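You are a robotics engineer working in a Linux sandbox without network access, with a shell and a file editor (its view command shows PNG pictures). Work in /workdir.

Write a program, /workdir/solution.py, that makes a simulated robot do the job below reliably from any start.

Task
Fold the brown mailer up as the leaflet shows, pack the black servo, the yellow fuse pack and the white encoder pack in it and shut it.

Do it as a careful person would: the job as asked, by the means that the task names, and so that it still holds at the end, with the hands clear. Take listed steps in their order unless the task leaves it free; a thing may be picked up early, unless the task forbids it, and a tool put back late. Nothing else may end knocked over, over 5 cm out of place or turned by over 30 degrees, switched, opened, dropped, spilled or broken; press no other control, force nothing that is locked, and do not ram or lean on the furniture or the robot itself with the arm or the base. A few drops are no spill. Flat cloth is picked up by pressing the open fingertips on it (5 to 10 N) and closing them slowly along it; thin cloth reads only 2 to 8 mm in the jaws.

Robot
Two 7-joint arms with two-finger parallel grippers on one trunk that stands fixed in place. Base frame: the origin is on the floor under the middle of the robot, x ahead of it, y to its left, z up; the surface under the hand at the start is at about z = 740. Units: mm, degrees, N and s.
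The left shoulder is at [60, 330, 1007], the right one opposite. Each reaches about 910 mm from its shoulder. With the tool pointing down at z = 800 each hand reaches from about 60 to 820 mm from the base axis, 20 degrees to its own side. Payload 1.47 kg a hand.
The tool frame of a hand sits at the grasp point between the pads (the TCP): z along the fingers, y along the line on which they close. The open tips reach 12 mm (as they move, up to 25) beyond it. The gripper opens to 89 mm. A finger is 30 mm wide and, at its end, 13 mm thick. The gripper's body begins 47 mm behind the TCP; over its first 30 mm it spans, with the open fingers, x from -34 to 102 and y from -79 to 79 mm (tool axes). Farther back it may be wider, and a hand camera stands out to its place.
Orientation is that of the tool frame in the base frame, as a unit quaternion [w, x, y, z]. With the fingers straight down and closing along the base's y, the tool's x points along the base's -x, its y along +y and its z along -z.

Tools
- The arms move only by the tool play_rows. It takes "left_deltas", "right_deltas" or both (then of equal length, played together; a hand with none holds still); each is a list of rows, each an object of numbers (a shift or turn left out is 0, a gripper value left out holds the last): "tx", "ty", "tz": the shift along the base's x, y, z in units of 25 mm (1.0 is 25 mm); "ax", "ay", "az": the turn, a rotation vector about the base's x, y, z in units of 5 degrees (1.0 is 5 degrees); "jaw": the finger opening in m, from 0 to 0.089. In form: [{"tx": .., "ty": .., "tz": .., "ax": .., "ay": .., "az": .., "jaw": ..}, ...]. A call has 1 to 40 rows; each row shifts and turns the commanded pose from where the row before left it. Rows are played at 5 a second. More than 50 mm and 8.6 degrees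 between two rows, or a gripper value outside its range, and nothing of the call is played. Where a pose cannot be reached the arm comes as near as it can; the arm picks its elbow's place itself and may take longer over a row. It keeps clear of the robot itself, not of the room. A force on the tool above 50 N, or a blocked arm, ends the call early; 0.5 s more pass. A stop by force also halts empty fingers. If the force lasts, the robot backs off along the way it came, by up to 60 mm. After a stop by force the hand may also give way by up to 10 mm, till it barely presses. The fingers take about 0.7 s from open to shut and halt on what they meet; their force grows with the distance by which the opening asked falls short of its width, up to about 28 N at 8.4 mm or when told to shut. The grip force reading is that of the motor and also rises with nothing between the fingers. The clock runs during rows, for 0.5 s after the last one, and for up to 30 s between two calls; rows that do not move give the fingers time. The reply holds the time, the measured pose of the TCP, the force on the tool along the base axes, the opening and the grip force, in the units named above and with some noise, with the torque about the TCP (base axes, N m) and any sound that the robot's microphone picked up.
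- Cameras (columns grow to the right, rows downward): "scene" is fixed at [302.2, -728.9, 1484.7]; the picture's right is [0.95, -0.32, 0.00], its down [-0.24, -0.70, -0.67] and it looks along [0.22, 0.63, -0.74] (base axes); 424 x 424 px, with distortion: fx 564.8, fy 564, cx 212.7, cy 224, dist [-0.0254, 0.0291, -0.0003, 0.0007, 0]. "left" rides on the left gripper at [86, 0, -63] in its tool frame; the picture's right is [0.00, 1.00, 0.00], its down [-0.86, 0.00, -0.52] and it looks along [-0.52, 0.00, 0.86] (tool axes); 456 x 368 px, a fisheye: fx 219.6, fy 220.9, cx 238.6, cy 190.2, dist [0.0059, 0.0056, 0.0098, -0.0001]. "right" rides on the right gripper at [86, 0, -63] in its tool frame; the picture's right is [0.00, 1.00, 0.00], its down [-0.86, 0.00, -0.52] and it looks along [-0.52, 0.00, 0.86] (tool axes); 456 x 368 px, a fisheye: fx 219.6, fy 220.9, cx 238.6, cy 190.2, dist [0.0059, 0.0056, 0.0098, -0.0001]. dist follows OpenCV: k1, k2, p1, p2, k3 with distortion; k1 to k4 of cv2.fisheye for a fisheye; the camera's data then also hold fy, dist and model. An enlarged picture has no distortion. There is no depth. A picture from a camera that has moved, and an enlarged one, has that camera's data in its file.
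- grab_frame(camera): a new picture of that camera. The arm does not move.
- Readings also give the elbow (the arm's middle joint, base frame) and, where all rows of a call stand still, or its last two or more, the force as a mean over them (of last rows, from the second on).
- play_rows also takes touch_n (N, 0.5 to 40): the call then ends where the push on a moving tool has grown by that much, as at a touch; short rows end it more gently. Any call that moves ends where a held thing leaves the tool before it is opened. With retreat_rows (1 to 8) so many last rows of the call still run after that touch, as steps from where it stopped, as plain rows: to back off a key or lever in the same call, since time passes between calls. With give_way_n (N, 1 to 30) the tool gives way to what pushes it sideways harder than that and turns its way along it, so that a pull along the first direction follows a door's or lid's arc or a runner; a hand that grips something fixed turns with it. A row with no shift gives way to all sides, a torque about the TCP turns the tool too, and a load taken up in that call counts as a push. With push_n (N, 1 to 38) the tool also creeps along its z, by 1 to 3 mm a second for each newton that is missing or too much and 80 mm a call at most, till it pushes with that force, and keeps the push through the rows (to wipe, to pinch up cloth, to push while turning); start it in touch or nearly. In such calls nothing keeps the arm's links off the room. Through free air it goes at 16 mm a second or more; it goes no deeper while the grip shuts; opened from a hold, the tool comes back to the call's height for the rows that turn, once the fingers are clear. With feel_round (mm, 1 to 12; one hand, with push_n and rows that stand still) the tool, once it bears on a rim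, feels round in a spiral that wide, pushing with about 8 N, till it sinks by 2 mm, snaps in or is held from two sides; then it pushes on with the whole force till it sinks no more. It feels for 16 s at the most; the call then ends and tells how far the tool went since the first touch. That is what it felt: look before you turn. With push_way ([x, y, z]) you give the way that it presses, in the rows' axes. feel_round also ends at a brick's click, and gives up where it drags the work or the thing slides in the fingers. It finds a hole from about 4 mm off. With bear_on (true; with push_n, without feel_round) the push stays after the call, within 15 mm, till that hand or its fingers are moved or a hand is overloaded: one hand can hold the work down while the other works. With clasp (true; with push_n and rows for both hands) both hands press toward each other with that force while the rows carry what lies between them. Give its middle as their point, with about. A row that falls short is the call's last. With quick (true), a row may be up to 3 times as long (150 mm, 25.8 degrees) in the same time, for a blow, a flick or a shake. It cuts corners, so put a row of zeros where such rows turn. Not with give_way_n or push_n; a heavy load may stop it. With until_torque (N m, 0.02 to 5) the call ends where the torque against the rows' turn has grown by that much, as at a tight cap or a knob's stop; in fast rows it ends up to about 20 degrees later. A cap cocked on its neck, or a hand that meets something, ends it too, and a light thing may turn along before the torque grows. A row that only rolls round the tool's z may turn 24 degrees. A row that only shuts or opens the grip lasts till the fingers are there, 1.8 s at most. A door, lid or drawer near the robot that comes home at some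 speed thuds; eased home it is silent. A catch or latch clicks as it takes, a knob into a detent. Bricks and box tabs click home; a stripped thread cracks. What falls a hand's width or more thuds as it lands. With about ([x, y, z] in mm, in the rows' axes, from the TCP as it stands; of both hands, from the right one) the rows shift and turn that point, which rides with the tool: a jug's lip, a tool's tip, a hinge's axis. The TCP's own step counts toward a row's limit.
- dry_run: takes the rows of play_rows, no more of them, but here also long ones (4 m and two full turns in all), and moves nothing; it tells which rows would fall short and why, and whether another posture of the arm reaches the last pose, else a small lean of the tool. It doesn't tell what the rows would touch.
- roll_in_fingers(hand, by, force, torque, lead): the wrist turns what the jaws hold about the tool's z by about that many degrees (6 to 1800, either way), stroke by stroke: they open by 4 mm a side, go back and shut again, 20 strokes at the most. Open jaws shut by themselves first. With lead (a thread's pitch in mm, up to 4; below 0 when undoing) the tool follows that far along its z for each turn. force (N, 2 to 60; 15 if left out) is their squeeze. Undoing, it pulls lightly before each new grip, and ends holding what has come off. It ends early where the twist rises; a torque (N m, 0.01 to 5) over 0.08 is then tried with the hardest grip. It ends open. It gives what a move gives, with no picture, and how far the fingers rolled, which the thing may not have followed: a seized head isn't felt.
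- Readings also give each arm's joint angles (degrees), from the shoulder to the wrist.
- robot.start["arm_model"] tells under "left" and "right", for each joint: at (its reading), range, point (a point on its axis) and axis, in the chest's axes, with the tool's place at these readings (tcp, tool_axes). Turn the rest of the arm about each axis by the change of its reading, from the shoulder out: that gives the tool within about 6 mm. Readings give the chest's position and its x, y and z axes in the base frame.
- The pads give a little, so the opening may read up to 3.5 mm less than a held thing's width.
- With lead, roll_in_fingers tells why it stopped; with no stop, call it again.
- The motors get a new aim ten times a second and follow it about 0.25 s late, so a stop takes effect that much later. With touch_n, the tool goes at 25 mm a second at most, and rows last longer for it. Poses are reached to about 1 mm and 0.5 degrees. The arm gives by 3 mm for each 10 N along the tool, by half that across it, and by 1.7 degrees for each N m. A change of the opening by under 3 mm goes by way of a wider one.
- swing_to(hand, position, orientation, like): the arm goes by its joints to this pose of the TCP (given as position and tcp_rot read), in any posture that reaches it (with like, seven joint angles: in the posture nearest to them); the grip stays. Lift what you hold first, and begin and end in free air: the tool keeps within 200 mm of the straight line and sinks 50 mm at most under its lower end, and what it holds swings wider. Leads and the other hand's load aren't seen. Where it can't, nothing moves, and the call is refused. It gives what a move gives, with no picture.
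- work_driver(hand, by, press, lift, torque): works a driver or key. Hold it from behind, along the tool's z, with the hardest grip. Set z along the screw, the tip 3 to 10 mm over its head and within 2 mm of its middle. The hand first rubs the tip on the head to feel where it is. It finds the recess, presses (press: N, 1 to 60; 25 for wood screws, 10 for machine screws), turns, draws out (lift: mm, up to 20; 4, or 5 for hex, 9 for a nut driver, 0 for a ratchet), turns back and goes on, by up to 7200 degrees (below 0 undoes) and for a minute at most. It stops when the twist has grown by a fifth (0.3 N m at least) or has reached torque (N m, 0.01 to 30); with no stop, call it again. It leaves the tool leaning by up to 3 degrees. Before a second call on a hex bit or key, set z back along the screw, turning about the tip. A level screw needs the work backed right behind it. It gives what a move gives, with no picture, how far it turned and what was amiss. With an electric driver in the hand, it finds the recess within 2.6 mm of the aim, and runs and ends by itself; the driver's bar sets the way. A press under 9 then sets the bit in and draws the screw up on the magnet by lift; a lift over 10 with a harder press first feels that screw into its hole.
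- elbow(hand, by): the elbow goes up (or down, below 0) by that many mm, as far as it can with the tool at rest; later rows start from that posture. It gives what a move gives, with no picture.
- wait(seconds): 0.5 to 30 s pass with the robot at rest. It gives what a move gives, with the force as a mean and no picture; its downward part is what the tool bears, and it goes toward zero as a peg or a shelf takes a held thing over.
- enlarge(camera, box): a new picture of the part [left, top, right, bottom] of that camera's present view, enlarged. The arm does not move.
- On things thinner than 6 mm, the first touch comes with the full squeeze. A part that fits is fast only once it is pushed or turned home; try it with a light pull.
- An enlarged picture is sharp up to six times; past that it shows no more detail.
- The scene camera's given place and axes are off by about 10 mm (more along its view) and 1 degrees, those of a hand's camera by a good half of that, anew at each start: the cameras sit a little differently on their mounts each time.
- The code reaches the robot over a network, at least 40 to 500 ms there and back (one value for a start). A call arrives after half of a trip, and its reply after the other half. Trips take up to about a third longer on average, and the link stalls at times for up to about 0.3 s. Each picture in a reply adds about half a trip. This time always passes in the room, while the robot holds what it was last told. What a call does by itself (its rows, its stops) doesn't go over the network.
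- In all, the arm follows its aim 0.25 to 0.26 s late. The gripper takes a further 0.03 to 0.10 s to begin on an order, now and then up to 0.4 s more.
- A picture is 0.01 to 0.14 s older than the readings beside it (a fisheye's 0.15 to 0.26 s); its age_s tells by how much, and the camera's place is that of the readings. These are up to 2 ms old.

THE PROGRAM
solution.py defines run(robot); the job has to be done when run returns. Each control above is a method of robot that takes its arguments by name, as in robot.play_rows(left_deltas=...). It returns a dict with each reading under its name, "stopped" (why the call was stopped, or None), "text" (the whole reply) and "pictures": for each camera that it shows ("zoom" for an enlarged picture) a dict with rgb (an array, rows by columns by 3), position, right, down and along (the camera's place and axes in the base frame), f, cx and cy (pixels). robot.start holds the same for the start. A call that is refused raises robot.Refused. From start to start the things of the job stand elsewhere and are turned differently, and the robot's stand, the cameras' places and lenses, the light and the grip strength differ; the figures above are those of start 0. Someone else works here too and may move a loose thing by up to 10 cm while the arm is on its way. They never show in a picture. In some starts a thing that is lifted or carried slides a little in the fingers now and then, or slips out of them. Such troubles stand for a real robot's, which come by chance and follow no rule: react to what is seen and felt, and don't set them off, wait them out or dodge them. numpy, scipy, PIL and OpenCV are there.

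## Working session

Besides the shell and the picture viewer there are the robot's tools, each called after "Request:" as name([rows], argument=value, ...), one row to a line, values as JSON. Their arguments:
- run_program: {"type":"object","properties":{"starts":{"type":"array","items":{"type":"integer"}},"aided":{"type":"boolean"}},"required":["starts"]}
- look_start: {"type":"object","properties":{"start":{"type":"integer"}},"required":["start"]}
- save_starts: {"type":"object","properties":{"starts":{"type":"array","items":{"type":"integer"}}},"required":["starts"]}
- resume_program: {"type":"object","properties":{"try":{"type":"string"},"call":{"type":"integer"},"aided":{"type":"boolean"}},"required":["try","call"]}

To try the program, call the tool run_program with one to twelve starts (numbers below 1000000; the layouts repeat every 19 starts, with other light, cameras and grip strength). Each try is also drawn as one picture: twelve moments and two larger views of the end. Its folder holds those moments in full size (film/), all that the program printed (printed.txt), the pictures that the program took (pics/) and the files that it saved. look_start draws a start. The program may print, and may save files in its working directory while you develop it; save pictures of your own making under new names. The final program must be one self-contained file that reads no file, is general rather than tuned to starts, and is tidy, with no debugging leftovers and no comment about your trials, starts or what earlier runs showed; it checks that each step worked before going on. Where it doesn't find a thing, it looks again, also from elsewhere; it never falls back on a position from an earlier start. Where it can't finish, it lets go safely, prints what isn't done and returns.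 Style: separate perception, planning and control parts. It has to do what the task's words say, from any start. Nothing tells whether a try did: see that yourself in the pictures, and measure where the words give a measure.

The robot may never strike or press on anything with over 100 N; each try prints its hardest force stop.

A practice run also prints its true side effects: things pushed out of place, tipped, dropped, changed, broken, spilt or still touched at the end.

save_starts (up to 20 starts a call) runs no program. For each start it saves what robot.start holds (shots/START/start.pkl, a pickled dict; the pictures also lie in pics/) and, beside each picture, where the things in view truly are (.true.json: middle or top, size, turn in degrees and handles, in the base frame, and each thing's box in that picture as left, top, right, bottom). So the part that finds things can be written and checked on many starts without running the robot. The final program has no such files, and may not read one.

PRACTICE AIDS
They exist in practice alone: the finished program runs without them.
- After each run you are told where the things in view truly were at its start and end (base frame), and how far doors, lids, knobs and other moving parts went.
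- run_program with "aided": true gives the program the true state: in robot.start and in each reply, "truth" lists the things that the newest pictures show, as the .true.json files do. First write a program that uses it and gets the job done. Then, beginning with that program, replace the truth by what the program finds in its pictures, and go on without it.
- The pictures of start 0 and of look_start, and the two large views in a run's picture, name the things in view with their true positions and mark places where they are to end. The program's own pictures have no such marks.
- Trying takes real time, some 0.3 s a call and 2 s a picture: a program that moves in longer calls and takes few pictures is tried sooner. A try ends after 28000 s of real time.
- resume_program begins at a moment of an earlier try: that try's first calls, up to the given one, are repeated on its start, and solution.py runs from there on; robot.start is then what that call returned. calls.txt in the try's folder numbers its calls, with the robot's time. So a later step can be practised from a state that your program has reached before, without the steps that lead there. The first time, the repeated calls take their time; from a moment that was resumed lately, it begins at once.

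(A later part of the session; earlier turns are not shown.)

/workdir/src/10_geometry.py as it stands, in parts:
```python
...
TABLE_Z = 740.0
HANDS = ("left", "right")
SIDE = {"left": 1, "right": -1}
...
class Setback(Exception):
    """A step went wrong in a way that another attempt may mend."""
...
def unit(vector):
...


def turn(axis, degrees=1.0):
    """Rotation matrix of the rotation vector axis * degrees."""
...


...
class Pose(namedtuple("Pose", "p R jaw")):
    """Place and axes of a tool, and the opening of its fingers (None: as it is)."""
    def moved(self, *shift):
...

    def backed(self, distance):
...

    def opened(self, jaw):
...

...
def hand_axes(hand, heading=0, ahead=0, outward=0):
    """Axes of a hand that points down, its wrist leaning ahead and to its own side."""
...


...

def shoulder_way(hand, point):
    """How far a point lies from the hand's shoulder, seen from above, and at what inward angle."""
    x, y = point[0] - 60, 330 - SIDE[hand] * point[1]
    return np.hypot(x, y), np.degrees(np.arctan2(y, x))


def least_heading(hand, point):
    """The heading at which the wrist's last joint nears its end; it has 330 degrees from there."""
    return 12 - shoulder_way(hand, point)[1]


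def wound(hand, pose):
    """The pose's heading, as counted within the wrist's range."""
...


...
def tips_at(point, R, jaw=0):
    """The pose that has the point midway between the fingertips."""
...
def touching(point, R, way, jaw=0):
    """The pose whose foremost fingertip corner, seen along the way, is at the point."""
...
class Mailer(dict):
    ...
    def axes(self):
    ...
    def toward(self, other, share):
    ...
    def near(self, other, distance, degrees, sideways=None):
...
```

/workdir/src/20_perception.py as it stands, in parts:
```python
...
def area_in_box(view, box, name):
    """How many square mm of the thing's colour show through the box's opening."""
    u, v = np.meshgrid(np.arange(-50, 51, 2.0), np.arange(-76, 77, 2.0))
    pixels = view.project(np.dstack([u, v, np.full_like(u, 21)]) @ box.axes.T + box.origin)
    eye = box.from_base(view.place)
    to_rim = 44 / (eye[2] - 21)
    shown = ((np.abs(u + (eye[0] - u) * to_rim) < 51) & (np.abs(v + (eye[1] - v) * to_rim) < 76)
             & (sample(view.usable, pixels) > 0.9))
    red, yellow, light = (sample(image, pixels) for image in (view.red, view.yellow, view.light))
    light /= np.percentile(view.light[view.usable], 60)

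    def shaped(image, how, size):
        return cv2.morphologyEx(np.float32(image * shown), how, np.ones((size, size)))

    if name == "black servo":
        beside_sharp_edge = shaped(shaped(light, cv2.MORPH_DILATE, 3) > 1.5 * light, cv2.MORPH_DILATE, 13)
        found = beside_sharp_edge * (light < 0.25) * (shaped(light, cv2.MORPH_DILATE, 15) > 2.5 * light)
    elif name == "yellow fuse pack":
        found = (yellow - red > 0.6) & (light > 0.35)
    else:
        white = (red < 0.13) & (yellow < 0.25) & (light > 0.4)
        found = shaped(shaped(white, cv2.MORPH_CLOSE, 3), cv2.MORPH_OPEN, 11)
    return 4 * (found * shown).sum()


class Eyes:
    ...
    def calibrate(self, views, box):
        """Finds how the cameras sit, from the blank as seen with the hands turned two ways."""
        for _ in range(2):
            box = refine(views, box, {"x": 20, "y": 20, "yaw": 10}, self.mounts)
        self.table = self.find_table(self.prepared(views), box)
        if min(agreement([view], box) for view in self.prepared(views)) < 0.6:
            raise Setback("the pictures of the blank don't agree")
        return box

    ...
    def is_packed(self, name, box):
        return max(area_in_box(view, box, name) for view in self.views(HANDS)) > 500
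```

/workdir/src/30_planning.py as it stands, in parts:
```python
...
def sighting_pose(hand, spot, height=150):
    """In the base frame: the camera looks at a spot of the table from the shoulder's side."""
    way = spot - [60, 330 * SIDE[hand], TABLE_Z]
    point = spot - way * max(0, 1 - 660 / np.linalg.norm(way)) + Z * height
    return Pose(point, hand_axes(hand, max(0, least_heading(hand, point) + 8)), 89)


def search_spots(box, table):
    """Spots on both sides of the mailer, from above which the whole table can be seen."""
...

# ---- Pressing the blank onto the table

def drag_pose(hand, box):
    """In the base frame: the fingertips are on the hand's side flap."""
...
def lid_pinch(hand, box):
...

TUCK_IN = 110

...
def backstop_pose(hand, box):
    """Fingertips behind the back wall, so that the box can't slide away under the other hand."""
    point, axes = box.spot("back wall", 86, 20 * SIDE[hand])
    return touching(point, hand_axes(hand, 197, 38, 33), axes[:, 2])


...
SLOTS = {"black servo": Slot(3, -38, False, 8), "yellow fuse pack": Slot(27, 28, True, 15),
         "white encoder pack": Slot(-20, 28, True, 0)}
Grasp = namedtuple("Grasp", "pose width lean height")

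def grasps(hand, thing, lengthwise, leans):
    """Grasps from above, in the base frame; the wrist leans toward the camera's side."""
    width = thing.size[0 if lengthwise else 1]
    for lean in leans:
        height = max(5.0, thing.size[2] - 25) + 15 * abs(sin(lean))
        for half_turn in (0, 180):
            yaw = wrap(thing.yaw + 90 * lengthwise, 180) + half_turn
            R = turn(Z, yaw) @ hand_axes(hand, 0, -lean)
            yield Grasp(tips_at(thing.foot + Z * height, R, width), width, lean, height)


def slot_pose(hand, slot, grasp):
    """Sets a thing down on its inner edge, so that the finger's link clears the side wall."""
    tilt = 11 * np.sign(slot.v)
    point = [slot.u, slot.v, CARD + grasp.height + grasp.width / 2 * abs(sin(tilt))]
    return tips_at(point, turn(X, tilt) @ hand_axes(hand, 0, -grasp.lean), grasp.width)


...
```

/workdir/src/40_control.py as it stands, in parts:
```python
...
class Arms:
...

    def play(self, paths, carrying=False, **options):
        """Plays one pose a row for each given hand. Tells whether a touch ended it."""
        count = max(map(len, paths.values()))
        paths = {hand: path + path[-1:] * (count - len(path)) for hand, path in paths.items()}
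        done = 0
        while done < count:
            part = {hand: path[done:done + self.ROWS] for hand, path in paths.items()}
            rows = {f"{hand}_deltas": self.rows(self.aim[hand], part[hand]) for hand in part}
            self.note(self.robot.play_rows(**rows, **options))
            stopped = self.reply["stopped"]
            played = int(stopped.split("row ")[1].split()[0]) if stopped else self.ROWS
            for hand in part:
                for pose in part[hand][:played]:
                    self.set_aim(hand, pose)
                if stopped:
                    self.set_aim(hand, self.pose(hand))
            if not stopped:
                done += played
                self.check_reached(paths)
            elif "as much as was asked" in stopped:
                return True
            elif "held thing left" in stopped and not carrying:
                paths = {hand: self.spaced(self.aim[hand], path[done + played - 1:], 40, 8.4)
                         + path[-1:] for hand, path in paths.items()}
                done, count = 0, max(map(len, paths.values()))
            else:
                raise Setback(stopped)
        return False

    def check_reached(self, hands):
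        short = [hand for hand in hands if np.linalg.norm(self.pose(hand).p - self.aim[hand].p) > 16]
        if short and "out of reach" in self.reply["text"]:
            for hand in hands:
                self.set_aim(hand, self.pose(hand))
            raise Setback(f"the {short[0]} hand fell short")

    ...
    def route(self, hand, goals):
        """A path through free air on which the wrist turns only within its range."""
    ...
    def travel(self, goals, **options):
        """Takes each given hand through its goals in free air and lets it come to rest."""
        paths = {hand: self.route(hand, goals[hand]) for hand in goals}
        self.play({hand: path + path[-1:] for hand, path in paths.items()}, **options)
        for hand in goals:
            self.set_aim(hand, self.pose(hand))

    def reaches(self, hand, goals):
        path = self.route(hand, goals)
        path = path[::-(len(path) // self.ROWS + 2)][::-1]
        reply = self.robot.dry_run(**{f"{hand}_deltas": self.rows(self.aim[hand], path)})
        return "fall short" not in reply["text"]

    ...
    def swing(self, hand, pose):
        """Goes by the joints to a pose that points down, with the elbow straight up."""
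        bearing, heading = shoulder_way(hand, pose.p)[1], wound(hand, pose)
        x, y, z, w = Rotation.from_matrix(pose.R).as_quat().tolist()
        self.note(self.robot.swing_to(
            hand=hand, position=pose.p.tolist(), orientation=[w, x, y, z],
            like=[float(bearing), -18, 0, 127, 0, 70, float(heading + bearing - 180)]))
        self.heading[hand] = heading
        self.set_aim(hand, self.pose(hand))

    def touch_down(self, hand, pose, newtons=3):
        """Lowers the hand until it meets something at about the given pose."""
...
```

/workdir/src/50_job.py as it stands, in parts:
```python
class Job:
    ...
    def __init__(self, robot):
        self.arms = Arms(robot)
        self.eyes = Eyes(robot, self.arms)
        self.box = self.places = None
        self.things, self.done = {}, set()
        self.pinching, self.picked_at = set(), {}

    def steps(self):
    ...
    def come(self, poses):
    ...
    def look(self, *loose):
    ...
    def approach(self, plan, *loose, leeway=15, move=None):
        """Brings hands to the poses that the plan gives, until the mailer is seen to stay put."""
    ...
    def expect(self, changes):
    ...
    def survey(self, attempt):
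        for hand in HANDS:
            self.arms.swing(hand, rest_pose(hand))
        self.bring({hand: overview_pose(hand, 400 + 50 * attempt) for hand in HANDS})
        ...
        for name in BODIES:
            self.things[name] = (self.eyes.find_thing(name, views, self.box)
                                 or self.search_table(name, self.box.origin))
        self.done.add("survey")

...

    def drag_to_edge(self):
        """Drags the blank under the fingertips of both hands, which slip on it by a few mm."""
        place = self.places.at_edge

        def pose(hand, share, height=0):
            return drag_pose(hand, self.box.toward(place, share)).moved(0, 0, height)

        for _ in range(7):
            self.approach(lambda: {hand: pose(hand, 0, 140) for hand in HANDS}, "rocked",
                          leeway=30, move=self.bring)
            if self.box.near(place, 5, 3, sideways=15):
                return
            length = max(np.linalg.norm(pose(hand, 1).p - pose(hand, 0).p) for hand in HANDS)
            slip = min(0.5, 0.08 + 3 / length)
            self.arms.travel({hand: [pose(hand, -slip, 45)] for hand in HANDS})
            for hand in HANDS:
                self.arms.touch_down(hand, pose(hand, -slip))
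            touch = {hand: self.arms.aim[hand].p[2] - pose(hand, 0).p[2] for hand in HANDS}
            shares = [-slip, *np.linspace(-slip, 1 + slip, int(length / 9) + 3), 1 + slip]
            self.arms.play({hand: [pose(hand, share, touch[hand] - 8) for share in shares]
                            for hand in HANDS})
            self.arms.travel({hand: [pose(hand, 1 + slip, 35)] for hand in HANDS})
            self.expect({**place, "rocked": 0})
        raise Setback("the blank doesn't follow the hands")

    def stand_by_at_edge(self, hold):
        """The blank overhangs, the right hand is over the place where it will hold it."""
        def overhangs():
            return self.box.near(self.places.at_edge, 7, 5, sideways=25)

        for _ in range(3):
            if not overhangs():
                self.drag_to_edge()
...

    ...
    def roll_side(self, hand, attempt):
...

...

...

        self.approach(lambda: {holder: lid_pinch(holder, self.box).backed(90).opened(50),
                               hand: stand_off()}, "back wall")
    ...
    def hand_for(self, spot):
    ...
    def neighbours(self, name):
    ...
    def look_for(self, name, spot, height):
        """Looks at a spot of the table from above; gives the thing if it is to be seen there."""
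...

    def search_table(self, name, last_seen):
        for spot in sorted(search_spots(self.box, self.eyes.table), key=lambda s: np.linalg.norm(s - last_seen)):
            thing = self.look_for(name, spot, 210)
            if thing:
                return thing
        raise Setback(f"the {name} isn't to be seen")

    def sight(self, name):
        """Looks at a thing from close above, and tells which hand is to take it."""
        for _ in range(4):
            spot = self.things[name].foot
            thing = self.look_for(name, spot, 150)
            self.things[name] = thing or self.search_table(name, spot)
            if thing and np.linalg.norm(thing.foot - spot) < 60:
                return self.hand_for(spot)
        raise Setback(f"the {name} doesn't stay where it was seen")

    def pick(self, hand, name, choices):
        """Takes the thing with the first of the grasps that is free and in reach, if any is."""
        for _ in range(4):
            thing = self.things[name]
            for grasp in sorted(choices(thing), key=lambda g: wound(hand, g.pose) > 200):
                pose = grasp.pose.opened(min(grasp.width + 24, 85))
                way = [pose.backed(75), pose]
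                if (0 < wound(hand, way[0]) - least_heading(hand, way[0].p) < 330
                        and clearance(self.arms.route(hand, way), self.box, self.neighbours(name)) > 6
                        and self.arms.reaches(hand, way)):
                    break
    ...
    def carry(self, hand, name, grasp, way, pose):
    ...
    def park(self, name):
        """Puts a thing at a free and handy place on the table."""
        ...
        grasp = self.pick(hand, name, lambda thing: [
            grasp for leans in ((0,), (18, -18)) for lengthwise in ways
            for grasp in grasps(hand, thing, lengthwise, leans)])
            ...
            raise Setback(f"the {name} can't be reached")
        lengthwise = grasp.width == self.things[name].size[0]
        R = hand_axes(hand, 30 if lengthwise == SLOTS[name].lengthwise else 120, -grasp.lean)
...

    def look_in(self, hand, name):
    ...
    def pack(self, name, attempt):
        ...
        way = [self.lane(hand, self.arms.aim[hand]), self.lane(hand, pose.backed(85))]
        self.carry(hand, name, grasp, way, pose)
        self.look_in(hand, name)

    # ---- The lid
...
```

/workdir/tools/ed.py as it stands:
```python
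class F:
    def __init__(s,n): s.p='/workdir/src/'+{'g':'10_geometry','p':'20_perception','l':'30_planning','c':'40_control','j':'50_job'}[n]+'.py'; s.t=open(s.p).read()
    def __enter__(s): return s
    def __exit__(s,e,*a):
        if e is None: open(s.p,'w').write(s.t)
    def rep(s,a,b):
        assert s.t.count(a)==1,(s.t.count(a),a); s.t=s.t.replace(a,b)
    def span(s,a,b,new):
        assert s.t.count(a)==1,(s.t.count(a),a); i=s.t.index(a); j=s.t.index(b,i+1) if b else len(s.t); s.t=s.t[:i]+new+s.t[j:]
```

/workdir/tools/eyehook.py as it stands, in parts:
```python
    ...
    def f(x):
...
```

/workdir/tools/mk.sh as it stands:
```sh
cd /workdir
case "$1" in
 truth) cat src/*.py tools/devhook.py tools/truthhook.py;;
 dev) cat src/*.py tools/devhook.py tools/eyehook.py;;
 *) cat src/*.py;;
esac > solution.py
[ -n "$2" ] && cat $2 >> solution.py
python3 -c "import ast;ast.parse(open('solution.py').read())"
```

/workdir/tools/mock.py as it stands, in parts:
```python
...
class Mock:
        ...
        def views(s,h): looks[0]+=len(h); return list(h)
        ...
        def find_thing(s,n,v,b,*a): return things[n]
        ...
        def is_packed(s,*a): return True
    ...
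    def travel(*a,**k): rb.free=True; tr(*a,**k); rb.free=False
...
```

```bash
cd /workdir && cp -r src old/src_056 && cat > /tmp/e1.py <<'EOF'
exec(open('/workdir/tools/ed.py').read())
with F('l') as f:
    f.rep('''    point, axes = box.spot("back wall", 86, 20 * SIDE[hand])
    return touching(point, hand_axes(hand, 197, 38, 33), axes[:, 2])''','''    point, axes = box.spot("back wall", 96, 50 * SIDE[hand])
    return touching(point, hand_axes(hand, 225, 10, 55), axes[:, 2])''')
    f.rep('TUCK_IN = 110','TUCK_IN = 114')
    f.rep('''# ---- Pressing the blank onto the table
''','''def inspection_pose(hand):
    return Pose(np.array([5, 125 * SIDE[hand], 190.0]), hand_axes(hand), 0)


# ---- Pressing the blank onto the table
''')
    f.rep('''def slot_pose(''','''def parking_pose(hand, name, spot, grasp):
    """In the base frame: sets a thing down so turned that it is easily taken for packing."""
    heading = 30 if grasp.lengthwise == SLOTS[name].lengthwise else 120
    R = turn(Z, heading * SIDE[hand]) @ hand_axes(hand, 0, -grasp.lean)
    return tips_at([*spot, TABLE_Z + grasp.height], R, grasp.width)


def slot_pose(''')
    f.rep('"pose width lean height"','"pose lengthwise width lean height"')
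    f.rep('yield Grasp(tips_at(thing.foot + Z * height, R, width), width, lean, height)','yield Grasp(tips_at(thing.foot + Z * height, R, width), lengthwise, width, lean, height)')
with F('g') as f:
    f.rep('''def shoulder_way(hand, point):
    """How far a point lies from the hand's shoulder, seen from above, and at what inward angle."""
    x, y = point[0] - 60, 330 - SIDE[hand] * point[1]
    return np.hypot(x, y), np.degrees(np.arctan2(y, x))
''','''def from_shoulder(hand, point):
    """The level way from the hand's shoulder to a point."""
    return (point - [60, 330 * SIDE[hand], 0]) * [1, 1, 0]


def bearing(hand, point):
    """By what angle the arm is turned inward when its hand is at the point."""
    x, y, _ = from_shoulder(hand, point)
    return float(np.degrees(np.arctan2(-SIDE[hand] * y, x)))
''')
    f.rep('12 - shoulder_way(hand, point)[1]','12 - bearing(hand, point)')
with F('l') as f:
    f.rep('way = spot - [60, 330 * SIDE[hand], TABLE_Z]','way = from_shoulder(hand, spot)')
with F('c') as f:
    f.rep('''        bearing, heading = shoulder_way(hand, pose.p)[1], wound(hand, pose)''','''        inward, heading = bearing(hand, pose.p), wound(hand, pose)''')
    f.rep('like=[float(bearing), -18, 0, 127, 0, 70, float(heading + bearing - 180)]','like=[inward, -18, 0, 127, 0, 70, float(heading + inward - 180)]')
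    f.rep('''        path = self.route(hand, goals)
        path = path[::-''','''        """Whether the arm reaches the goals with some way to spare."""
        path = self.route(hand, [goal.moved(unit(from_shoulder(hand, goal.p)) * 22) for goal in goals])
        path = path[::-''')
    f.rep('def play(self, paths, carrying=False, **options):','def play(self, paths, carrying=False, leeway=16, **options):')
    f.rep('self.check_reached(paths)','self.check_reached(paths, leeway)')
    f.rep('def check_reached(self, hands):','def check_reached(self, hands, leeway):')
    f.rep('self.aim[hand].p) > 16]','self.aim[hand].p) > leeway]')
    f.rep('in paths.items()}, **options)','in paths.items()}, leeway=35, **options)')
with F('p') as f:
    f.rep('''        return cv2.morphologyEx(np.float32(image * shown), how, np.ones((size, size)))''',
          '''        return cv2.morphologyEx(np.float32(image * shown), how, np.ones((size, size)), borderValue=0)''')
    f.rep('cv2.MORPH_OPEN, 11)','cv2.MORPH_OPEN, 9)')
    f.rep('for view in self.views(HANDS)) > 500','for view in self.views(HANDS)) > 700')
with F('j') as f:
    f.rep('''        self.pinching, self.picked_at = set(), {}''','''        self.pinching, self.picked_at = set(), {}
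        self.lifted, self.delivered = set(), set()''')
    f.rep('''            self.things[name] = (self.eyes.find_thing(name, views, self.box)
                                 or self.search_table(name, self.box.origin))
''','''            self.place(name, self.eyes.find_thing(name, views, self.box), self.box.origin)
''')
    f.span('    def drag_to_edge(self):','    def stand_by_at_edge','''    def drag_to_edge(self):
        """Drags the blank under the fingertips of both hands; the strokes allow for their slip."""
        place, follows, stroke = self.places.at_edge, 0.87, None

        def pose(hand, share, height=0):
            return drag_pose(hand, self.box.toward(place, share)).moved(0, 0, height)

        def distance_to(box):
            return max(np.linalg.norm(drag_pose(hand, box).p - pose(hand, 0).p) for hand in HANDS)

        for _ in range(9):
            self.approach(lambda: {hand: pose(hand, 0, 140) for hand in HANDS}, "rocked",
                          leeway=30, move=self.bring)
            if self.box.near(place, 5, 3, sideways=15):
                return
            if stroke:
                follows = (follows + np.clip(distance_to(before) / stroke, 0.25, 0.95)) / 2
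            before, length = self.box, distance_to(place)
            slip = min(length * (1 / follows - 1) / 2 + 3, 28) / length
            stroke = length * (1 + 2 * slip)
            self.arms.travel({hand: [pose(hand, -slip, 45)] for hand in HANDS})
            for hand in HANDS:
                self.arms.touch_down(hand, pose(hand, -slip))
            touch = {hand: self.arms.aim[hand].p[2] - pose(hand, 0).p[2] for hand in HANDS}
            shares = [-slip, *np.linspace(-slip, 1 + slip, int(stroke / 10) + 3), 1 + slip]
            self.arms.play({hand: [pose(hand, share, touch[hand] - 8) for share in shares]
                            for hand in HANDS})
            self.arms.travel({hand: [pose(hand, 1 + slip, 35)] for hand in HANDS})
            self.expect({**place, "rocked": 0})
        raise Setback("the blank doesn't follow the hands")

''')
    f.span('    def search_table(self','    def pick(self','''    def search_table(self, name, last_seen):
        """Looks over the whole table, beginning where the thing was last seen."""
        spots = search_spots(self.box, self.eyes.table)
        for spot in sorted(spots, key=lambda spot: np.linalg.norm(spot - last_seen)):
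            thing = self.look_for(name, spot, 210)
            if thing:
                return thing
        return None

    def place(self, name, thing, last_seen):
        """Notes where a thing has been seen; if it hasn't, it is searched for."""
        thing = thing or self.search_table(name, last_seen)
        if thing is None:
            raise Setback(f"the {name} isn't to be seen")
        self.things[name] = thing

    def sight(self, name):
        """Looks at a thing from close above, and tells which hand is to take it."""
        for _ in range(4):
            spot = self.things[name].foot
            thing = self.look_for(name, spot, 150)
            self.place(name, thing, spot)
            if thing and np.linalg.norm(thing.foot - spot) < 60:
                return self.hand_for(spot)
        raise Setback(f"the {name} doesn't stay where it was seen")

''')
    f.rep('for leans in ((0,), (18, -18)) for','for leans in ((0,), (18, -18), (35, -35)) for')
    f.span('        lengthwise = grasp.width ==','        for _ in range(2):\n            hand = self.sight','''        pose = parking_pose(hand, name, spots[0], grasp)
        self.carry(hand, name, grasp, [], pose)
        self.place(name, self.eyes.find_thing(name, self.eyes.views([hand]), self.box), pose.p)

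    def is_in_box(self, name, *hands):
        self.come({hand: inspection_pose(hand) for hand in hands})
        self.look()
        return self.eyes.is_packed(name, self.box)

    def pack(self, name, attempt):
        slot = SLOTS[name]
        if (name in self.lifted and self.is_in_box(name, *HANDS)
                or name in self.delivered and not self.search_table(name, self.box.origin)):
            self.done.add(name)
            return
        for other in self.neighbours(name):
            if attempt and np.linalg.norm(other.foot - self.things[name].foot) < 85:
                self.park(other.name)
''')
    f.rep('''        self.carry(hand, name, grasp, way, pose)
        self.look_in(hand, name)
''','''        self.lifted.add(name)
        self.carry(hand, name, grasp, way, pose)
        self.delivered.add(name)
        if self.is_in_box(name, hand):
            self.done.add(name)
''')
    f.t=f.t.replace('lid_pinch(holder, self.box).backed(90).opened(50)','lid_pinch(holder, self.box).backed(80).opened(50)')
EOF
python3 /tmp/e1.py && sed -i 's/^TRIAL=1/TRIAL=0/' tools/shutlog.py && python3 tools/t_inbox.py; time python3 tools/mock.py 3 7 1 4 0
```

```text
('black servo', False) 25 [(248, '056_start10/v03'), (264, '056_start2/v02'), (396, '054_start10/v03'), (396, '054_start14/v04')]
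('black servo', True) 65 [(1100, '054_start13/v039'), (1100, '054_start6/v042'), (1216, '056_start7/v043'), (1256, '054_start10/v047')]
('white encoder pack', False) 68 [(0, '056_start8/v02'), (0, '056_start8/v033'), (0, '056_start8/v038'), (0, '056_start8/v042')]
('white encoder pack', True) 22 [(900, '056_start8/v046'), (916, '056_start18/v048'), (1052, '054_start10/v047'), (1228, '056_start3/v054')]
('yellow fuse pack', False) 45 [(0, '056_start7/v035'), (0, '056_start8/v02'), (0, '056_start8/v033'), (0, '056_start8/v038')]
('yellow fuse pack', True) 45 [(1404, '054_start4/v042'), (1420, '054_start6/v042'), (1428, '054_start14/v057'), (1580, '056_start15/v044')]
== layout 7
   put black servo [578. 300. 769.]
The mailer is folded, packed and shut.
edge 428 at [(523, -20), (523, -20), (508, -20)] t 567 calls 245 pics 81
  raise the front wall         hands      -16  self.go(hand, *sweep(pose, 130, peak), step=2.5, still=3)
  fold the right ears in       r q7        -7  self.go(hand, pose(70).moved(-15 if end == "back" else 0, 30 * s, 65),
  fold the left ears in        l q7        -1  self.go(hand, *sweep(pose, first, 168 if end == "back" else 165), step
  pack the yellow fuse pack    l box      -13  grasp = self.pick(hand, name, lambda thing: grasps(
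  bend the tuck flap           r q7        -0  self.go(hand, *sweep(pose, self.box["tuck flap"], 102 + 4 * attempt), 
== layout 1
The mailer is folded, packed and shut.
edge 378 at [(473, 40), (473, 40), (470, 40)] t 538 calls 232 pics 78
  crease the back wall         l q4        -0  self.come({"left": watch_pose("left").moved(-30, 20, -30)})
  raise the front wall         hands      -16  self.go(hand, *sweep(pose, 130, peak), step=2.5, still=3)
  raise the front wall         l q7        -1  self.go(hand, *sweep(pose, first, 130), step=15)
  raise the front wall         l q4        -1  self.slip_under(hand, pose(first))
  fold the left ears in        l q4        -2  self.go(hand, start, step=18)
  pack the yellow fuse pack    l box       -3  grasp = self.pick(hand, name, lambda thing: grasps(
== layout 4
The mailer is folded, packed and shut.
edge 378 at [(473, -20), (473, -20), (470, -20)] t 533 calls 232 pics 78
  raise the front wall         hands      -16  self.go(hand, *sweep(pose, 130, peak), step=2.5, still=3)
  fold the right ears in       r q4        -1  self.go(hand, start.moved(0, 55 * s, 45) if end == "back" else start.m
  bend the tuck flap           r q6        -5  self.go(hand, *sweep(pose, self.box["tuck flap"], 102 + 4 * attempt), 
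== layout 0
   put black servo [558. 280. 769.]
   put yellow fuse pack [458. 320. 769.]
   put white encoder pack [ 558. -340.  769.]
The mailer is folded, packed and shut.
edge 228 at [(323, -80), (393, -20), (468, -20)] t 654 calls 282 pics 89
  make room for the blank      r q4       -19  grasp = self.pick(hand, name, lambda thing: [
  crease the back wall         r q4        -4  self.arms.play({hand: [pose(hand, share, touch[hand] - 8) for share in
  crease the back wall         l beam     -13  self.slip_under("left", start)
  raise the front wall         hands      -16  self.go(hand, *sweep(pose, 130, peak), step=2.5, still=3)
  raise the front wall         l beam     -13  self.slip_under(hand, pose(first))
  raise the front wall         l q7        -1  self.go(hand, *sweep(pose, 130, peak), step=2.5, still=3)
  raise the back wall          r q4        -2  self.go(hand, *sweep(pose, 90, 136 + 3 * attempt), step=25, still=20)
  raise the back wall          l q4        -1  self.approach(lambda: {"left": front_pinch("left", self.box).backed(75
  fold the right ears in       r reach     -1  self.go(hand, *sweep(pose, first, 168 if end == "back" else 165), step
  fold the right ears in       r q7        -4  self.go(hand, *sweep(pose, first, 168 if end == "back" else 165), step
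  fold the right ears in       r q4        -2  self.go(hand, start.moved(0, 55 * s, 45) if end == "back" else start.m
real	7m19.334s
user	7m0.309s
sys	0m0.418s
```

```bash
cd /workdir && cat > /tmp/e2.py <<'EOF'
exec(open('/workdir/tools/ed.py').read())
with F('j') as f:
    f.rep('''        self.pinching, self.picked_at = set(), {}
        self.lifted, self.delivered = set(), set()''','''        self.pinching, self.picked_at, self.stage = set(), {}, {}''')
    f.rep('''        if (name in self.lifted and self.is_in_box(name, *HANDS)
                or name in self.delivered and not self.search_table(name, self.box.origin)):''','''        if (name in self.stage and self.is_in_box(name, *HANDS)
                or self.stage.get(name) == "set in" and not self.search_table(name, self.box.origin)):''')
    f.rep('self.lifted.add(name)','self.stage[name] = "lifted"')
    f.rep('self.delivered.add(name)','self.stage[name] = "set in"')
EOF
python3 /tmp/e2.py && sh tools/mk.sh dev tools/shutlog.py
```

```text
(no output)
```

Request:
run_program(starts=[7,3,25,27,19,30,20,28,31,32,33,36], aided=true)

```text
start 7: the program ran to its end; ended at 890 s after 410 calls; force stops 0; side effects: none; picture: runs/057_start7/film.png
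truly, at the start (base frame, mm): brown mailer middle [554.0, -49.0, 741.0], turned -102.0 degrees; black servo middle [540.0, 223.0, 750.0], turned -98.0 degrees; brown mailer inside top [558.0, -50.0, 743.0], turned -102.0 degrees; yellow fuse pack middle [662.0, 222.0, 748.0], turned 168.0 degrees; white encoder pack middle [507.0, -340.0, 749.0], turned -96.0 degrees; brown mailer right inner wall middle [515.0, -234.0, 741.0], turned to 0.0 degrees (shut 90.0, open 0.0); brown mailer right wall top middle [522.0, -201.0, 741.0], turned to 0.0 degrees (shut 90.0, open 0.0); brown mailer right outer wall middle [529.0, -166.0, 741.0], turned to -0.0 degrees (shut 90.0, open 0.0); brown mailer right back ear middle [616.0, -174.0, 741.0], turned to 0.0 degrees (shut 90.0, open 0.0); brown mailer left front ear middle [492.0, 76.0, 741.0], turned to -0.0 degrees (shut 90.0, open 0.0); brown mailer left inner wall middle [593.0, 136.0, 741.0], turned to 0.0 degrees (shut 90.0, open 0.0); brown mailer right lid wing middle [705.0, -183.0, 741.0], turned to 0.0 degrees (shut 90.0, open 0.0); brown mailer left wall top middle [586.0, 103.0, 741.0], turned to 0.0 degrees (shut 90.0, open 0.0); brown mailer right front ear middle [447.0, -139.0, 741.0], turned to -0.0 degrees (shut 90.0, open 0.0); brown mailer left outer wall middle [579.0, 68.0, 741.0], turned to -0.0 degrees (shut 90.0, open 0.0); brown mailer back wall middle [640.0, -67.0, 741.0], turned to -0.0 degrees (shut 90.0, open 0.0)
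truly, at the end (base frame, mm): brown mailer middle [525.0, -22.0, 741.0], turned -94.0 degrees; brown mailer left wall top middle [532.0, 63.0, 805.0], turned to 84.5 degrees (shut 90.0, open 0.0); brown mailer right wall top middle [519.0, -107.0, 805.0], turned to 83.9 degrees (shut 90.0, open 0.0); brown mailer left front ear middle [497.0, 65.0, 774.0], turned to 89.5 degrees (shut 90.0, open 0.0); brown mailer right front ear middle [485.0, -105.0, 774.0], turned to 89.5 degrees (shut 90.0, open 0.0); brown mailer left lid wing middle [534.0, 52.0, 783.0], turned to 95.1 degrees (shut 90.0, open 0.0); brown mailer right lid wing middle [523.0, -100.0, 783.0], turned to 89.0 degrees (shut 90.0, open 0.0); brown mailer left outer wall middle [532.0, 66.0, 773.0], turned to 89.5 degrees (shut 90.0, open 0.0); brown mailer left inner wall middle [531.0, 59.0, 774.0], turned to 94.8 degrees (shut 90.0, open 0.0); brown mailer right outer wall middle [519.0, -111.0, 773.0], turned to 89.6 degrees (shut 90.0, open 0.0); brown mailer right inner wall middle [519.0, -104.0, 774.0], turned to 95.4 degrees (shut 90.0, open 0.0); brown mailer lid middle [529.0, -23.0, 806.0], turned to 90.7 degrees (shut 90.0, open 0.0); brown mailer tuck flap middle [473.0, -19.0, 780.0], turned to 87.8 degrees (shut 90.0, open 0.0); brown mailer front wall middle [466.0, -18.0, 773.0], turned to 84.9 degrees (shut 90.0, open 0.0); brown mailer back wall middle [583.0, -27.0, 773.0], turned to 87.7 degrees (shut 90.0, open 0.0)
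truly, parts that move: brown mailer right inner wall turns from 90 (shut) to 0 (open) degrees: 0 at the start, -0.4 to 108.8 on the way, 95.4 at the end; brown mailer right wall top turns from 90 (shut) to 0 (open) degrees: 0 at the start, -0.2 to 98.4 on the way, 83.9 at the end; brown mailer right outer wall turns from 90 (shut) to 0 (open) degrees: -0 at the start, -0 to 90.4 on the way, 89.6 at the end; brown mailer right back ear turns from 90 (shut) to 0 (open) degrees: 0 at the start, -1.4 to 161.3 on the way, 89.5 at the end; brown mailer left front ear turns from 90 (shut) to 0 (open) degrees: -0 at the start, -23.3 to 169.6 on the way, 89.5 at the end; brown mailer left inner wall turns from 90 (shut) to 0 (open) degrees: 0 at the start, -0.4 to 109 on the way, 94.8 at the end; brown mailer right lid wing turns from 90 (shut) to 0 (open) degrees: 0 at the start, 0 to 160.5 on the way, 89 at the end; brown mailer left wall top turns from 90 (shut) to 0 (open) degrees: 0 at the start, -0.3 to 98.5 on the way, 84.5 at the end
The mailer is folded, packed and shut.

start 3: the program ran to its end; ended at 872 s after 429 calls; force stops 0; side effects: none; picture: runs/057_start3/film.png
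truly, at the start (base frame, mm): brown mailer middle [464.0, -23.0, 741.0], turned -121.0 degrees; black servo middle [431.0, 192.0, 750.0], turned 79.0 degrees; brown mailer inside top [467.0, -25.0, 743.0], turned -121.0 degrees; yellow fuse pack middle [533.0, 248.0, 748.0], turned -68.0 degrees; white encoder pack middle [472.0, -480.0, 749.0], turned 12.0 degrees; brown mailer left front ear middle [445.0, 116.0, 741.0], turned to -0.0 degrees (shut 90.0, open 0.0); brown mailer left outer wall middle [525.0, 80.0, 741.0], turned to -0.0 degrees (shut 90.0, open 0.0); brown mailer left wall top middle [543.0, 110.0, 741.0], turned to 0.0 degrees (shut 90.0, open 0.0); brown mailer left inner wall middle [560.0, 140.0, 741.0], turned to 0.0 degrees (shut 90.0, open 0.0); brown mailer front wall middle [388.0, 22.0, 741.0], turned to 0.0 degrees (shut 90.0, open 0.0); brown mailer right inner wall middle [367.0, -186.0, 741.0], turned to 0.0 degrees (shut 90.0, open 0.0); brown mailer right wall top middle [385.0, -156.0, 741.0], turned to 0.0 degrees (shut 90.0, open 0.0); brown mailer left back ear middle [594.0, 27.0, 741.0], turned to 0.0 degrees (shut 90.0, open 0.0); brown mailer right outer wall middle [402.0, -126.0, 741.0], turned to -0.0 degrees (shut 90.0, open 0.0); brown mailer right back ear middle [482.0, -162.0, 741.0], turned to 0.0 degrees (shut 90.0, open 0.0); brown mailer back wall middle [540.0, -68.0, 741.0], turned to -0.0 degrees (shut 90.0, open 0.0)
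truly, at the end (base frame, mm): brown mailer middle [453.0, -39.0, 741.0], turned -93.0 degrees; brown mailer right wall top middle [448.0, -124.0, 805.0], turned to 84.5 degrees (shut 90.0, open 0.0); brown mailer left wall top middle [457.0, 46.0, 805.0], turned to 86.2 degrees (shut 90.0, open 0.0); brown mailer right front ear middle [415.0, -122.0, 773.0], turned to 89.5 degrees (shut 90.0, open 0.0); brown mailer left front ear middle [423.0, 48.0, 773.0], turned to 89.5 degrees (shut 90.0, open 0.0); brown mailer right lid wing middle [452.0, -116.0, 783.0], turned to 91.1 degrees (shut 90.0, open 0.0); brown mailer left lid wing middle [459.0, 37.0, 784.0], turned to 92.2 degrees (shut 90.0, open 0.0); brown mailer right outer wall middle [448.0, -127.0, 773.0], turned to 89.6 degrees (shut 90.0, open 0.0); brown mailer left outer wall middle [457.0, 49.0, 773.0], turned to 89.5 degrees (shut 90.0, open 0.0); brown mailer right inner wall middle [449.0, -120.0, 774.0], turned to 94.8 degrees (shut 90.0, open 0.0); brown mailer left inner wall middle [457.0, 42.0, 774.0], turned to 93.1 degrees (shut 90.0, open 0.0); brown mailer lid middle [457.0, -39.0, 807.0], turned to 90.0 degrees (shut 90.0, open 0.0); brown mailer tuck flap middle [400.0, -36.0, 781.0], turned to 88.4 degrees (shut 90.0, open 0.0); brown mailer front wall middle [394.0, -36.0, 773.0], turned to 86.0 degrees (shut 90.0, open 0.0); brown mailer back wall middle [510.0, -42.0, 773.0], turned to 87.6 degrees (shut 90.0, open 0.0)
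truly, parts that move: brown mailer left front ear turns from 90 (shut) to 0 (open) degrees: -0 at the start, -27.9 to 166.5 on the way, 89.5 at the end; brown mailer left outer wall turns from 90 (shut) to 0 (open) degrees: -0 at the start, -0 to 90.5 on the way, 89.5 at the end; brown mailer left wall top turns from 90 (shut) to 0 (open) degrees: 0 at the start, -0.2 to 98.2 on the way, 86.2 at the end; brown mailer left inner wall turns from 90 (shut) to 0 (open) degrees: 0 at the start, 0 to 109 on the way, 93.1 at the end; brown mailer front wall turns from 90 (shut) to 0 (open) degrees: 0 at the start, 0 to 146.5 on the way, 86 at the end; brown mailer right inner wall turns from 90 (shut) to 0 (open) degrees: 0 at the start, 0 to 109.4 on the way, 94.8 at the end; brown mailer right wall top turns from 90 (shut) to 0 (open) degrees: 0 at the start, 0 to 98.2 on the way, 84.5 at the end; brown mailer left back ear turns from 90 (shut) to 0 (open) degrees: 0 at the start, -1 to 163.6 on the way, 89.5 at the end
The mailer is folded, packed and shut.

start 25: the program ran to its end; ended at 806 s after 412 calls; force stops 0; side effects: none; picture: runs/057_start25/film.png
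truly, at the start (base frame, mm): brown mailer middle [514.0, -12.0, 741.0], turned -101.0 degrees; black servo middle [710.0, 186.0, 750.0], turned -64.0 degrees; brown mailer inside top [518.0, -13.0, 743.0], turned -101.0 degrees; yellow fuse pack middle [465.0, 246.0, 748.0], turned 150.0 degrees; white encoder pack middle [621.0, -316.0, 749.0], turned -107.0 degrees; brown mailer right inner wall middle [477.0, -198.0, 741.0], turned to 0.0 degrees (shut 90.0, open 0.0); brown mailer right wall top middle [484.0, -164.0, 741.0], turned to 0.0 degrees (shut 90.0, open 0.0); brown mailer right outer wall middle [491.0, -130.0, 741.0], turned to -0.0 degrees (shut 90.0, open 0.0); brown mailer right back ear middle [577.0, -137.0, 741.0], turned to 0.0 degrees (shut 90.0, open 0.0); brown mailer right front ear middle [408.0, -103.0, 741.0], turned to -0.0 degrees (shut 90.0, open 0.0); brown mailer right lid wing middle [666.0, -145.0, 741.0], turned to 0.0 degrees (shut 90.0, open 0.0); brown mailer back wall middle [600.0, -30.0, 741.0], turned to -0.0 degrees (shut 90.0, open 0.0); brown mailer left front ear middle [450.0, 112.0, 741.0], turned to -0.0 degrees (shut 90.0, open 0.0); brown mailer front wall middle [428.0, 5.0, 741.0], turned to 0.0 degrees (shut 90.0, open 0.0); brown mailer left inner wall middle [551.0, 173.0, 741.0], turned to 0.0 degrees (shut 90.0, open 0.0); brown mailer left wall top middle [544.0, 139.0, 741.0], turned to 0.0 degrees (shut 90.0, open 0.0)
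truly, at the end (base frame, mm): brown mailer middle [476.0, -20.0, 741.0], turned -93.0 degrees; brown mailer left wall top middle [480.0, 66.0, 805.0], turned to 82.9 degrees (shut 90.0, open 0.0); brown mailer right wall top middle [472.0, -105.0, 805.0], turned to 80.9 degrees (shut 90.0, open 0.0); brown mailer left front ear middle [445.0, 67.0, 774.0], turned to 89.5 degrees (shut 90.0, open 0.0); brown mailer right front ear middle [437.0, -103.0, 774.0], turned to 89.5 degrees (shut 90.0, open 0.0); brown mailer left lid wing middle [484.0, 56.0, 785.0], turned to 92.1 degrees (shut 90.0, open 0.0); brown mailer right lid wing middle [476.0, -96.0, 785.0], turned to 90.6 degrees (shut 90.0, open 0.0); brown mailer left outer wall middle [481.0, 69.0, 773.0], turned to 89.5 degrees (shut 90.0, open 0.0); brown mailer right outer wall middle [472.0, -108.0, 773.0], turned to 89.6 degrees (shut 90.0, open 0.0); brown mailer left inner wall middle [480.0, 62.0, 774.0], turned to 96.4 degrees (shut 90.0, open 0.0); brown mailer right inner wall middle [472.0, -101.0, 775.0], turned to 98.3 degrees (shut 90.0, open 0.0); brown mailer lid middle [482.0, -20.0, 808.0], turned to 89.9 degrees (shut 90.0, open 0.0); brown mailer tuck flap middle [424.0, -17.0, 784.0], turned to 87.4 degrees (shut 90.0, open 0.0); brown mailer front wall middle [416.0, -16.0, 772.0], turned to 83.5 degrees (shut 90.0, open 0.0); brown mailer back wall middle [535.0, -23.0, 773.0], turned to 86.2 degrees (shut 90.0, open 0.0)
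truly, parts that move: brown mailer right inner wall turns from 90 (shut) to 0 (open) degrees: 0 at the start, -0.1 to 108.6 on the way, 98.3 at the end; brown mailer right wall top turns from 90 (shut) to 0 (open) degrees: 0 at the start, 0 to 98.8 on the way, 80.9 at the end; brown mailer right outer wall turns from 90 (shut) to 0 (open) degrees: -0 at the start, -0 to 90.4 on the way, 89.6 at the end; brown mailer right back ear turns from 90 (shut) to 0 (open) degrees: 0 at the start, 0 to 160.1 on the way, 89.5 at the end; brown mailer right front ear turns from 90 (shut) to 0 (open) degrees: -0 at the start, -27.9 to 161.4 on the way, 89.5 at the end; brown mailer right lid wing turns from 90 (shut) to 0 (open) degrees: 0 at the start, 0 to 160.1 on the way, 90.6 at the end; brown mailer back wall turns from 90 (shut) to 0 (open) degrees: -0 at the start, -0 to 87.8 on the way, 86.2 at the end; brown mailer left front ear turns from 90 (shut) to 0 (open) degrees: -0 at the start, -27.9 to 168.1 on the way, 89.5 at the end
The mailer is folded, packed and shut.

start 27: the program ran to its end; ended at 1051 s after 435 calls; force stops 1, the hardest at 50 N; side effects: none; picture: runs/057_start27/film.png
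truly, at the start (base frame, mm): brown mailer middle [518.0, -137.0, 741.0], turned -65.0 degrees; black servo middle [680.0, 66.0, 751.0], turned 44.0 degrees; brown mailer inside top [522.0, -135.0, 743.0], turned -65.0 degrees; yellow fuse pack middle [745.0, 184.0, 748.0], turned 179.0 degrees; white encoder pack middle [541.0, -477.0, 749.0], turned 97.0 degrees; brown mailer front wall middle [439.0, -174.0, 741.0], turned to -0.0 degrees (shut 90.0, open 0.0); brown mailer right front ear middle [486.0, -273.0, 741.0], turned to -0.0 degrees (shut 90.0, open 0.0); brown mailer left front ear middle [393.0, -74.0, 741.0], turned to -0.0 degrees (shut 90.0, open 0.0); brown mailer right outer wall middle [569.0, -245.0, 741.0], turned to -0.0 degrees (shut 90.0, open 0.0); brown mailer right wall top middle [584.0, -277.0, 741.0], turned to 0.0 degrees (shut 90.0, open 0.0); brown mailer right inner wall middle [598.0, -308.0, 741.0], turned to 0.0 degrees (shut 90.0, open 0.0); brown mailer left outer wall middle [468.0, -28.0, 741.0], turned to -0.0 degrees (shut 90.0, open 0.0); brown mailer back wall middle [598.0, -99.0, 741.0], turned to -0.0 degrees (shut 90.0, open 0.0); brown mailer right back ear middle [643.0, -200.0, 741.0], turned to 0.0 degrees (shut 90.0, open 0.0); brown mailer left wall top middle [453.0, 4.0, 741.0], turned to 0.0 degrees (shut 90.0, open 0.0); brown mailer left inner wall middle [438.0, 35.0, 741.0], turned to 0.0 degrees (shut 90.0, open 0.0)
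truly, at the end (base frame, mm): brown mailer middle [464.0, -20.0, 741.0], turned -93.0 degrees; brown mailer right wall top middle [460.0, -105.0, 805.0], turned to 82.8 degrees (shut 90.0, open 0.0); brown mailer left wall top middle [468.0, 66.0, 805.0], turned to 81.9 degrees (shut 90.0, open 0.0); brown mailer right front ear middle [426.0, -103.0, 773.0], turned to 89.5 degrees (shut 90.0, open 0.0); brown mailer left front ear middle [434.0, 67.0, 773.0], turned to 89.5 degrees (shut 90.0, open 0.0); brown mailer right lid wing middle [465.0, -96.0, 783.0], turned to 90.8 degrees (shut 90.0, open 0.0); brown mailer left lid wing middle [472.0, 56.0, 784.0], turned to 93.1 degrees (shut 90.0, open 0.0); brown mailer right outer wall middle [459.0, -108.0, 773.0], turned to 89.6 degrees (shut 90.0, open 0.0); brown mailer right inner wall middle [460.0, -101.0, 774.0], turned to 96.5 degrees (shut 90.0, open 0.0); brown mailer left outer wall middle [468.0, 69.0, 773.0], turned to 89.6 degrees (shut 90.0, open 0.0); brown mailer left inner wall middle [468.0, 62.0, 774.0], turned to 97.4 degrees (shut 90.0, open 0.0); brown mailer lid middle [470.0, -20.0, 807.0], turned to 91.8 degrees (shut 90.0, open 0.0); brown mailer tuck flap middle [413.0, -17.0, 781.0], turned to 86.4 degrees (shut 90.0, open 0.0); brown mailer front wall middle [405.0, -17.0, 773.0], turned to 86.0 degrees (shut 90.0, open 0.0); brown mailer back wall middle [523.0, -22.0, 773.0], turned to 85.7 degrees (shut 90.0, open 0.0)
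truly, parts that move: brown mailer front wall turns from 90 (shut) to 0 (open) degrees: -0 at the start, -0 to 145.9 on the way, 86 at the end; brown mailer right front ear turns from 90 (shut) to 0 (open) degrees: -0 at the start, -26.2 to 165.7 on the way, 89.5 at the end; brown mailer left front ear turns from 90 (shut) to 0 (open) degrees: -0 at the start, -26.2 to 165.6 on the way, 89.5 at the end; brown mailer right outer wall turns from 90 (shut) to 0 (open) degrees: -0 at the start, -0 to 90.6 on the way, 89.6 at the end; brown mailer right wall top turns from 90 (shut) to 0 (open) degrees: 0 at the start, 0 to 98.3 on the way, 82.8 at the end; brown mailer right inner wall turns from 90 (shut) to 0 (open) degrees: 0 at the start, -0.3 to 99.2 on the way, 96.5 at the end; brown mailer left outer wall turns from 90 (shut) to 0 (open) degrees: -0 at the start, -0 to 90.6 on the way, 89.6 at the end; brown mailer back wall turns from 90 (shut) to 0 (open) degrees: -0 at the start, -0 to 87.3 on the way, 85.7 at the end
Setback while trying to fold the left ears in: stopped in row 5 (left hand): the force on the tool passed its limit at 50 N (the readings are from after the stop); the co
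The mailer is folded, packed and shut.

start 19: the program ran to its end; ended at 901 s after 434 calls; force stops 0; side effects: none; picture: runs/057_start19/film.png
truly, at the start (base frame, mm): brown mailer middle [356.0, -134.0, 741.0], turned -90.0 degrees; black servo middle [473.0, 146.0, 750.0], turned -175.0 degrees; brown mailer inside top [360.0, -134.0, 743.0], turned -90.0 degrees; yellow fuse pack middle [428.0, 229.0, 748.0], turned -87.0 degrees; white encoder pack middle [274.0, -335.0, 749.0], turned 87.0 degrees; brown mailer left inner wall middle [354.0, 56.0, 741.0], turned to 0.0 degrees (shut 90.0, open 0.0); brown mailer right wall top middle [357.0, -288.0, 741.0], turned to 0.0 degrees (shut 90.0, open 0.0); brown mailer right inner wall middle [358.0, -323.0, 741.0], turned to 0.0 degrees (shut 90.0, open 0.0); brown mailer right outer wall middle [357.0, -254.0, 741.0], turned to -0.0 degrees (shut 90.0, open 0.0); brown mailer right back ear middle [444.0, -243.0, 741.0], turned to 0.0 degrees (shut 90.0, open 0.0); brown mailer left wall top middle [355.0, 21.0, 741.0], turned to 0.0 degrees (shut 90.0, open 0.0); brown mailer left back ear middle [442.0, -23.0, 741.0], turned to 0.0 degrees (shut 90.0, open 0.0); brown mailer left outer wall middle [355.0, -14.0, 741.0], turned to -0.0 degrees (shut 90.0, open 0.0); brown mailer left lid wing middle [530.0, -32.0, 741.0], turned to 0.0 degrees (shut 90.0, open 0.0); brown mailer right front ear middle [270.0, -244.0, 741.0], turned to -0.0 degrees (shut 90.0, open 0.0); brown mailer right lid wing middle [532.0, -232.0, 741.0], turned to 0.0 degrees (shut 90.0, open 0.0)
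truly, at the end (base frame, mm): brown mailer middle [459.0, -15.0, 741.0], turned -92.0 degrees; brown mailer right wall top middle [456.0, -100.0, 805.0], turned to 83.8 degrees (shut 90.0, open 0.0); brown mailer left wall top middle [462.0, 70.0, 805.0], turned to 84.7 degrees (shut 90.0, open 0.0); brown mailer right front ear middle [423.0, -99.0, 773.0], turned to 89.5 degrees (shut 90.0, open 0.0); brown mailer left front ear middle [429.0, 71.0, 773.0], turned to 89.5 degrees (shut 90.0, open 0.0); brown mailer right lid wing middle [461.0, -92.0, 786.0], turned to 91.6 degrees (shut 90.0, open 0.0); brown mailer left lid wing middle [466.0, 60.0, 786.0], turned to 93.0 degrees (shut 90.0, open 0.0); brown mailer right outer wall middle [456.0, -104.0, 773.0], turned to 89.5 degrees (shut 90.0, open 0.0); brown mailer left outer wall middle [463.0, 73.0, 773.0], turned to 89.5 degrees (shut 90.0, open 0.0); brown mailer right inner wall middle [456.0, -97.0, 774.0], turned to 95.5 degrees (shut 90.0, open 0.0); brown mailer left inner wall middle [462.0, 66.0, 774.0], turned to 94.6 degrees (shut 90.0, open 0.0); brown mailer lid middle [466.0, -15.0, 809.0], turned to 89.3 degrees (shut 90.0, open 0.0); brown mailer tuck flap middle [408.0, -13.0, 785.0], turned to 88.3 degrees (shut 90.0, open 0.0); brown mailer front wall middle [401.0, -13.0, 773.0], turned to 86.0 degrees (shut 90.0, open 0.0); brown mailer back wall middle [518.0, -17.0, 773.0], turned to 86.0 degrees (shut 90.0, open 0.0); mailer leaflet middle [800.0, -126.0, 873.0], turned -90.0 degrees
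truly, parts that move: brown mailer left inner wall turns from 90 (shut) to 0 (open) degrees: 0 at the start, 0 to 108.6 on the way, 94.6 at the end; brown mailer right wall top turns from 90 (shut) to 0 (open) degrees: 0 at the start, 0 to 98 on the way, 83.8 at the end; brown mailer right inner wall turns from 90 (shut) to 0 (open) degrees: 0 at the start, -0.2 to 108.5 on the way, 95.5 at the end; brown mailer right outer wall turns from 90 (shut) to 0 (open) degrees: -0 at the start, -0.1 to 90.4 on the way, 89.5 at the end; brown mailer right back ear turns from 90 (shut) to 0 (open) degrees: 0 at the start, 0 to 159.9 on the way, 89.4 at the end; brown mailer left wall top turns from 90 (shut) to 0 (open) degrees: 0 at the start, -0.2 to 98.7 on the way, 84.7 at the end; brown mailer left back ear turns from 90 (shut) to 0 (open) degrees: 0 at the start, -1.4 to 162.9 on the way, 89.5 at the end; brown mailer left outer wall turns from 90 (shut) to 0 (open) degrees: -0 at the start, -0.1 to 90.5 on the way, 89.5 at the end
The mailer is folded, packed and shut.

start 30: the program ran to its end; ended at 1167 s after 546 calls; force stops 1, the hardest at 52 N; side effects: none; picture: runs/057_start30/film.png
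truly, at the start (base frame, mm): brown mailer middle [412.0, -31.0, 741.0], turned -97.0 degrees; black servo middle [370.0, 215.0, 750.0], turned 97.0 degrees; brown mailer inside top [416.0, -32.0, 743.0], turned -97.0 degrees; yellow fuse pack middle [469.0, 246.0, 748.0], turned 25.0 degrees; white encoder pack middle [479.0, -317.0, 749.0], turned 18.0 degrees; brown mailer right lid wing middle [572.0, -153.0, 741.0], turned to 0.0 degrees (shut 90.0, open 0.0); brown mailer right back ear middle [484.0, -151.0, 741.0], turned to 0.0 degrees (shut 90.0, open 0.0); brown mailer lid middle [585.0, -54.0, 741.0], turned to -0.0 degrees (shut 90.0, open 0.0); brown mailer left inner wall middle [436.0, 156.0, 741.0], turned to 0.0 degrees (shut 90.0, open 0.0); brown mailer tuck flap middle [667.0, -64.0, 741.0], turned to -0.0 degrees (shut 90.0, open 0.0); brown mailer left wall top middle [432.0, 122.0, 741.0], turned to 0.0 degrees (shut 90.0, open 0.0); brown mailer right inner wall middle [388.0, -219.0, 741.0], turned to 0.0 degrees (shut 90.0, open 0.0); brown mailer right wall top middle [392.0, -185.0, 741.0], turned to 0.0 degrees (shut 90.0, open 0.0); mailer leaflet middle [803.0, -53.0, 873.0], turned -92.0 degrees; brown mailer right outer wall middle [396.0, -150.0, 741.0], turned to -0.0 degrees (shut 90.0, open 0.0); brown mailer left outer wall middle [427.0, 88.0, 741.0], turned to -0.0 degrees (shut 90.0, open 0.0)
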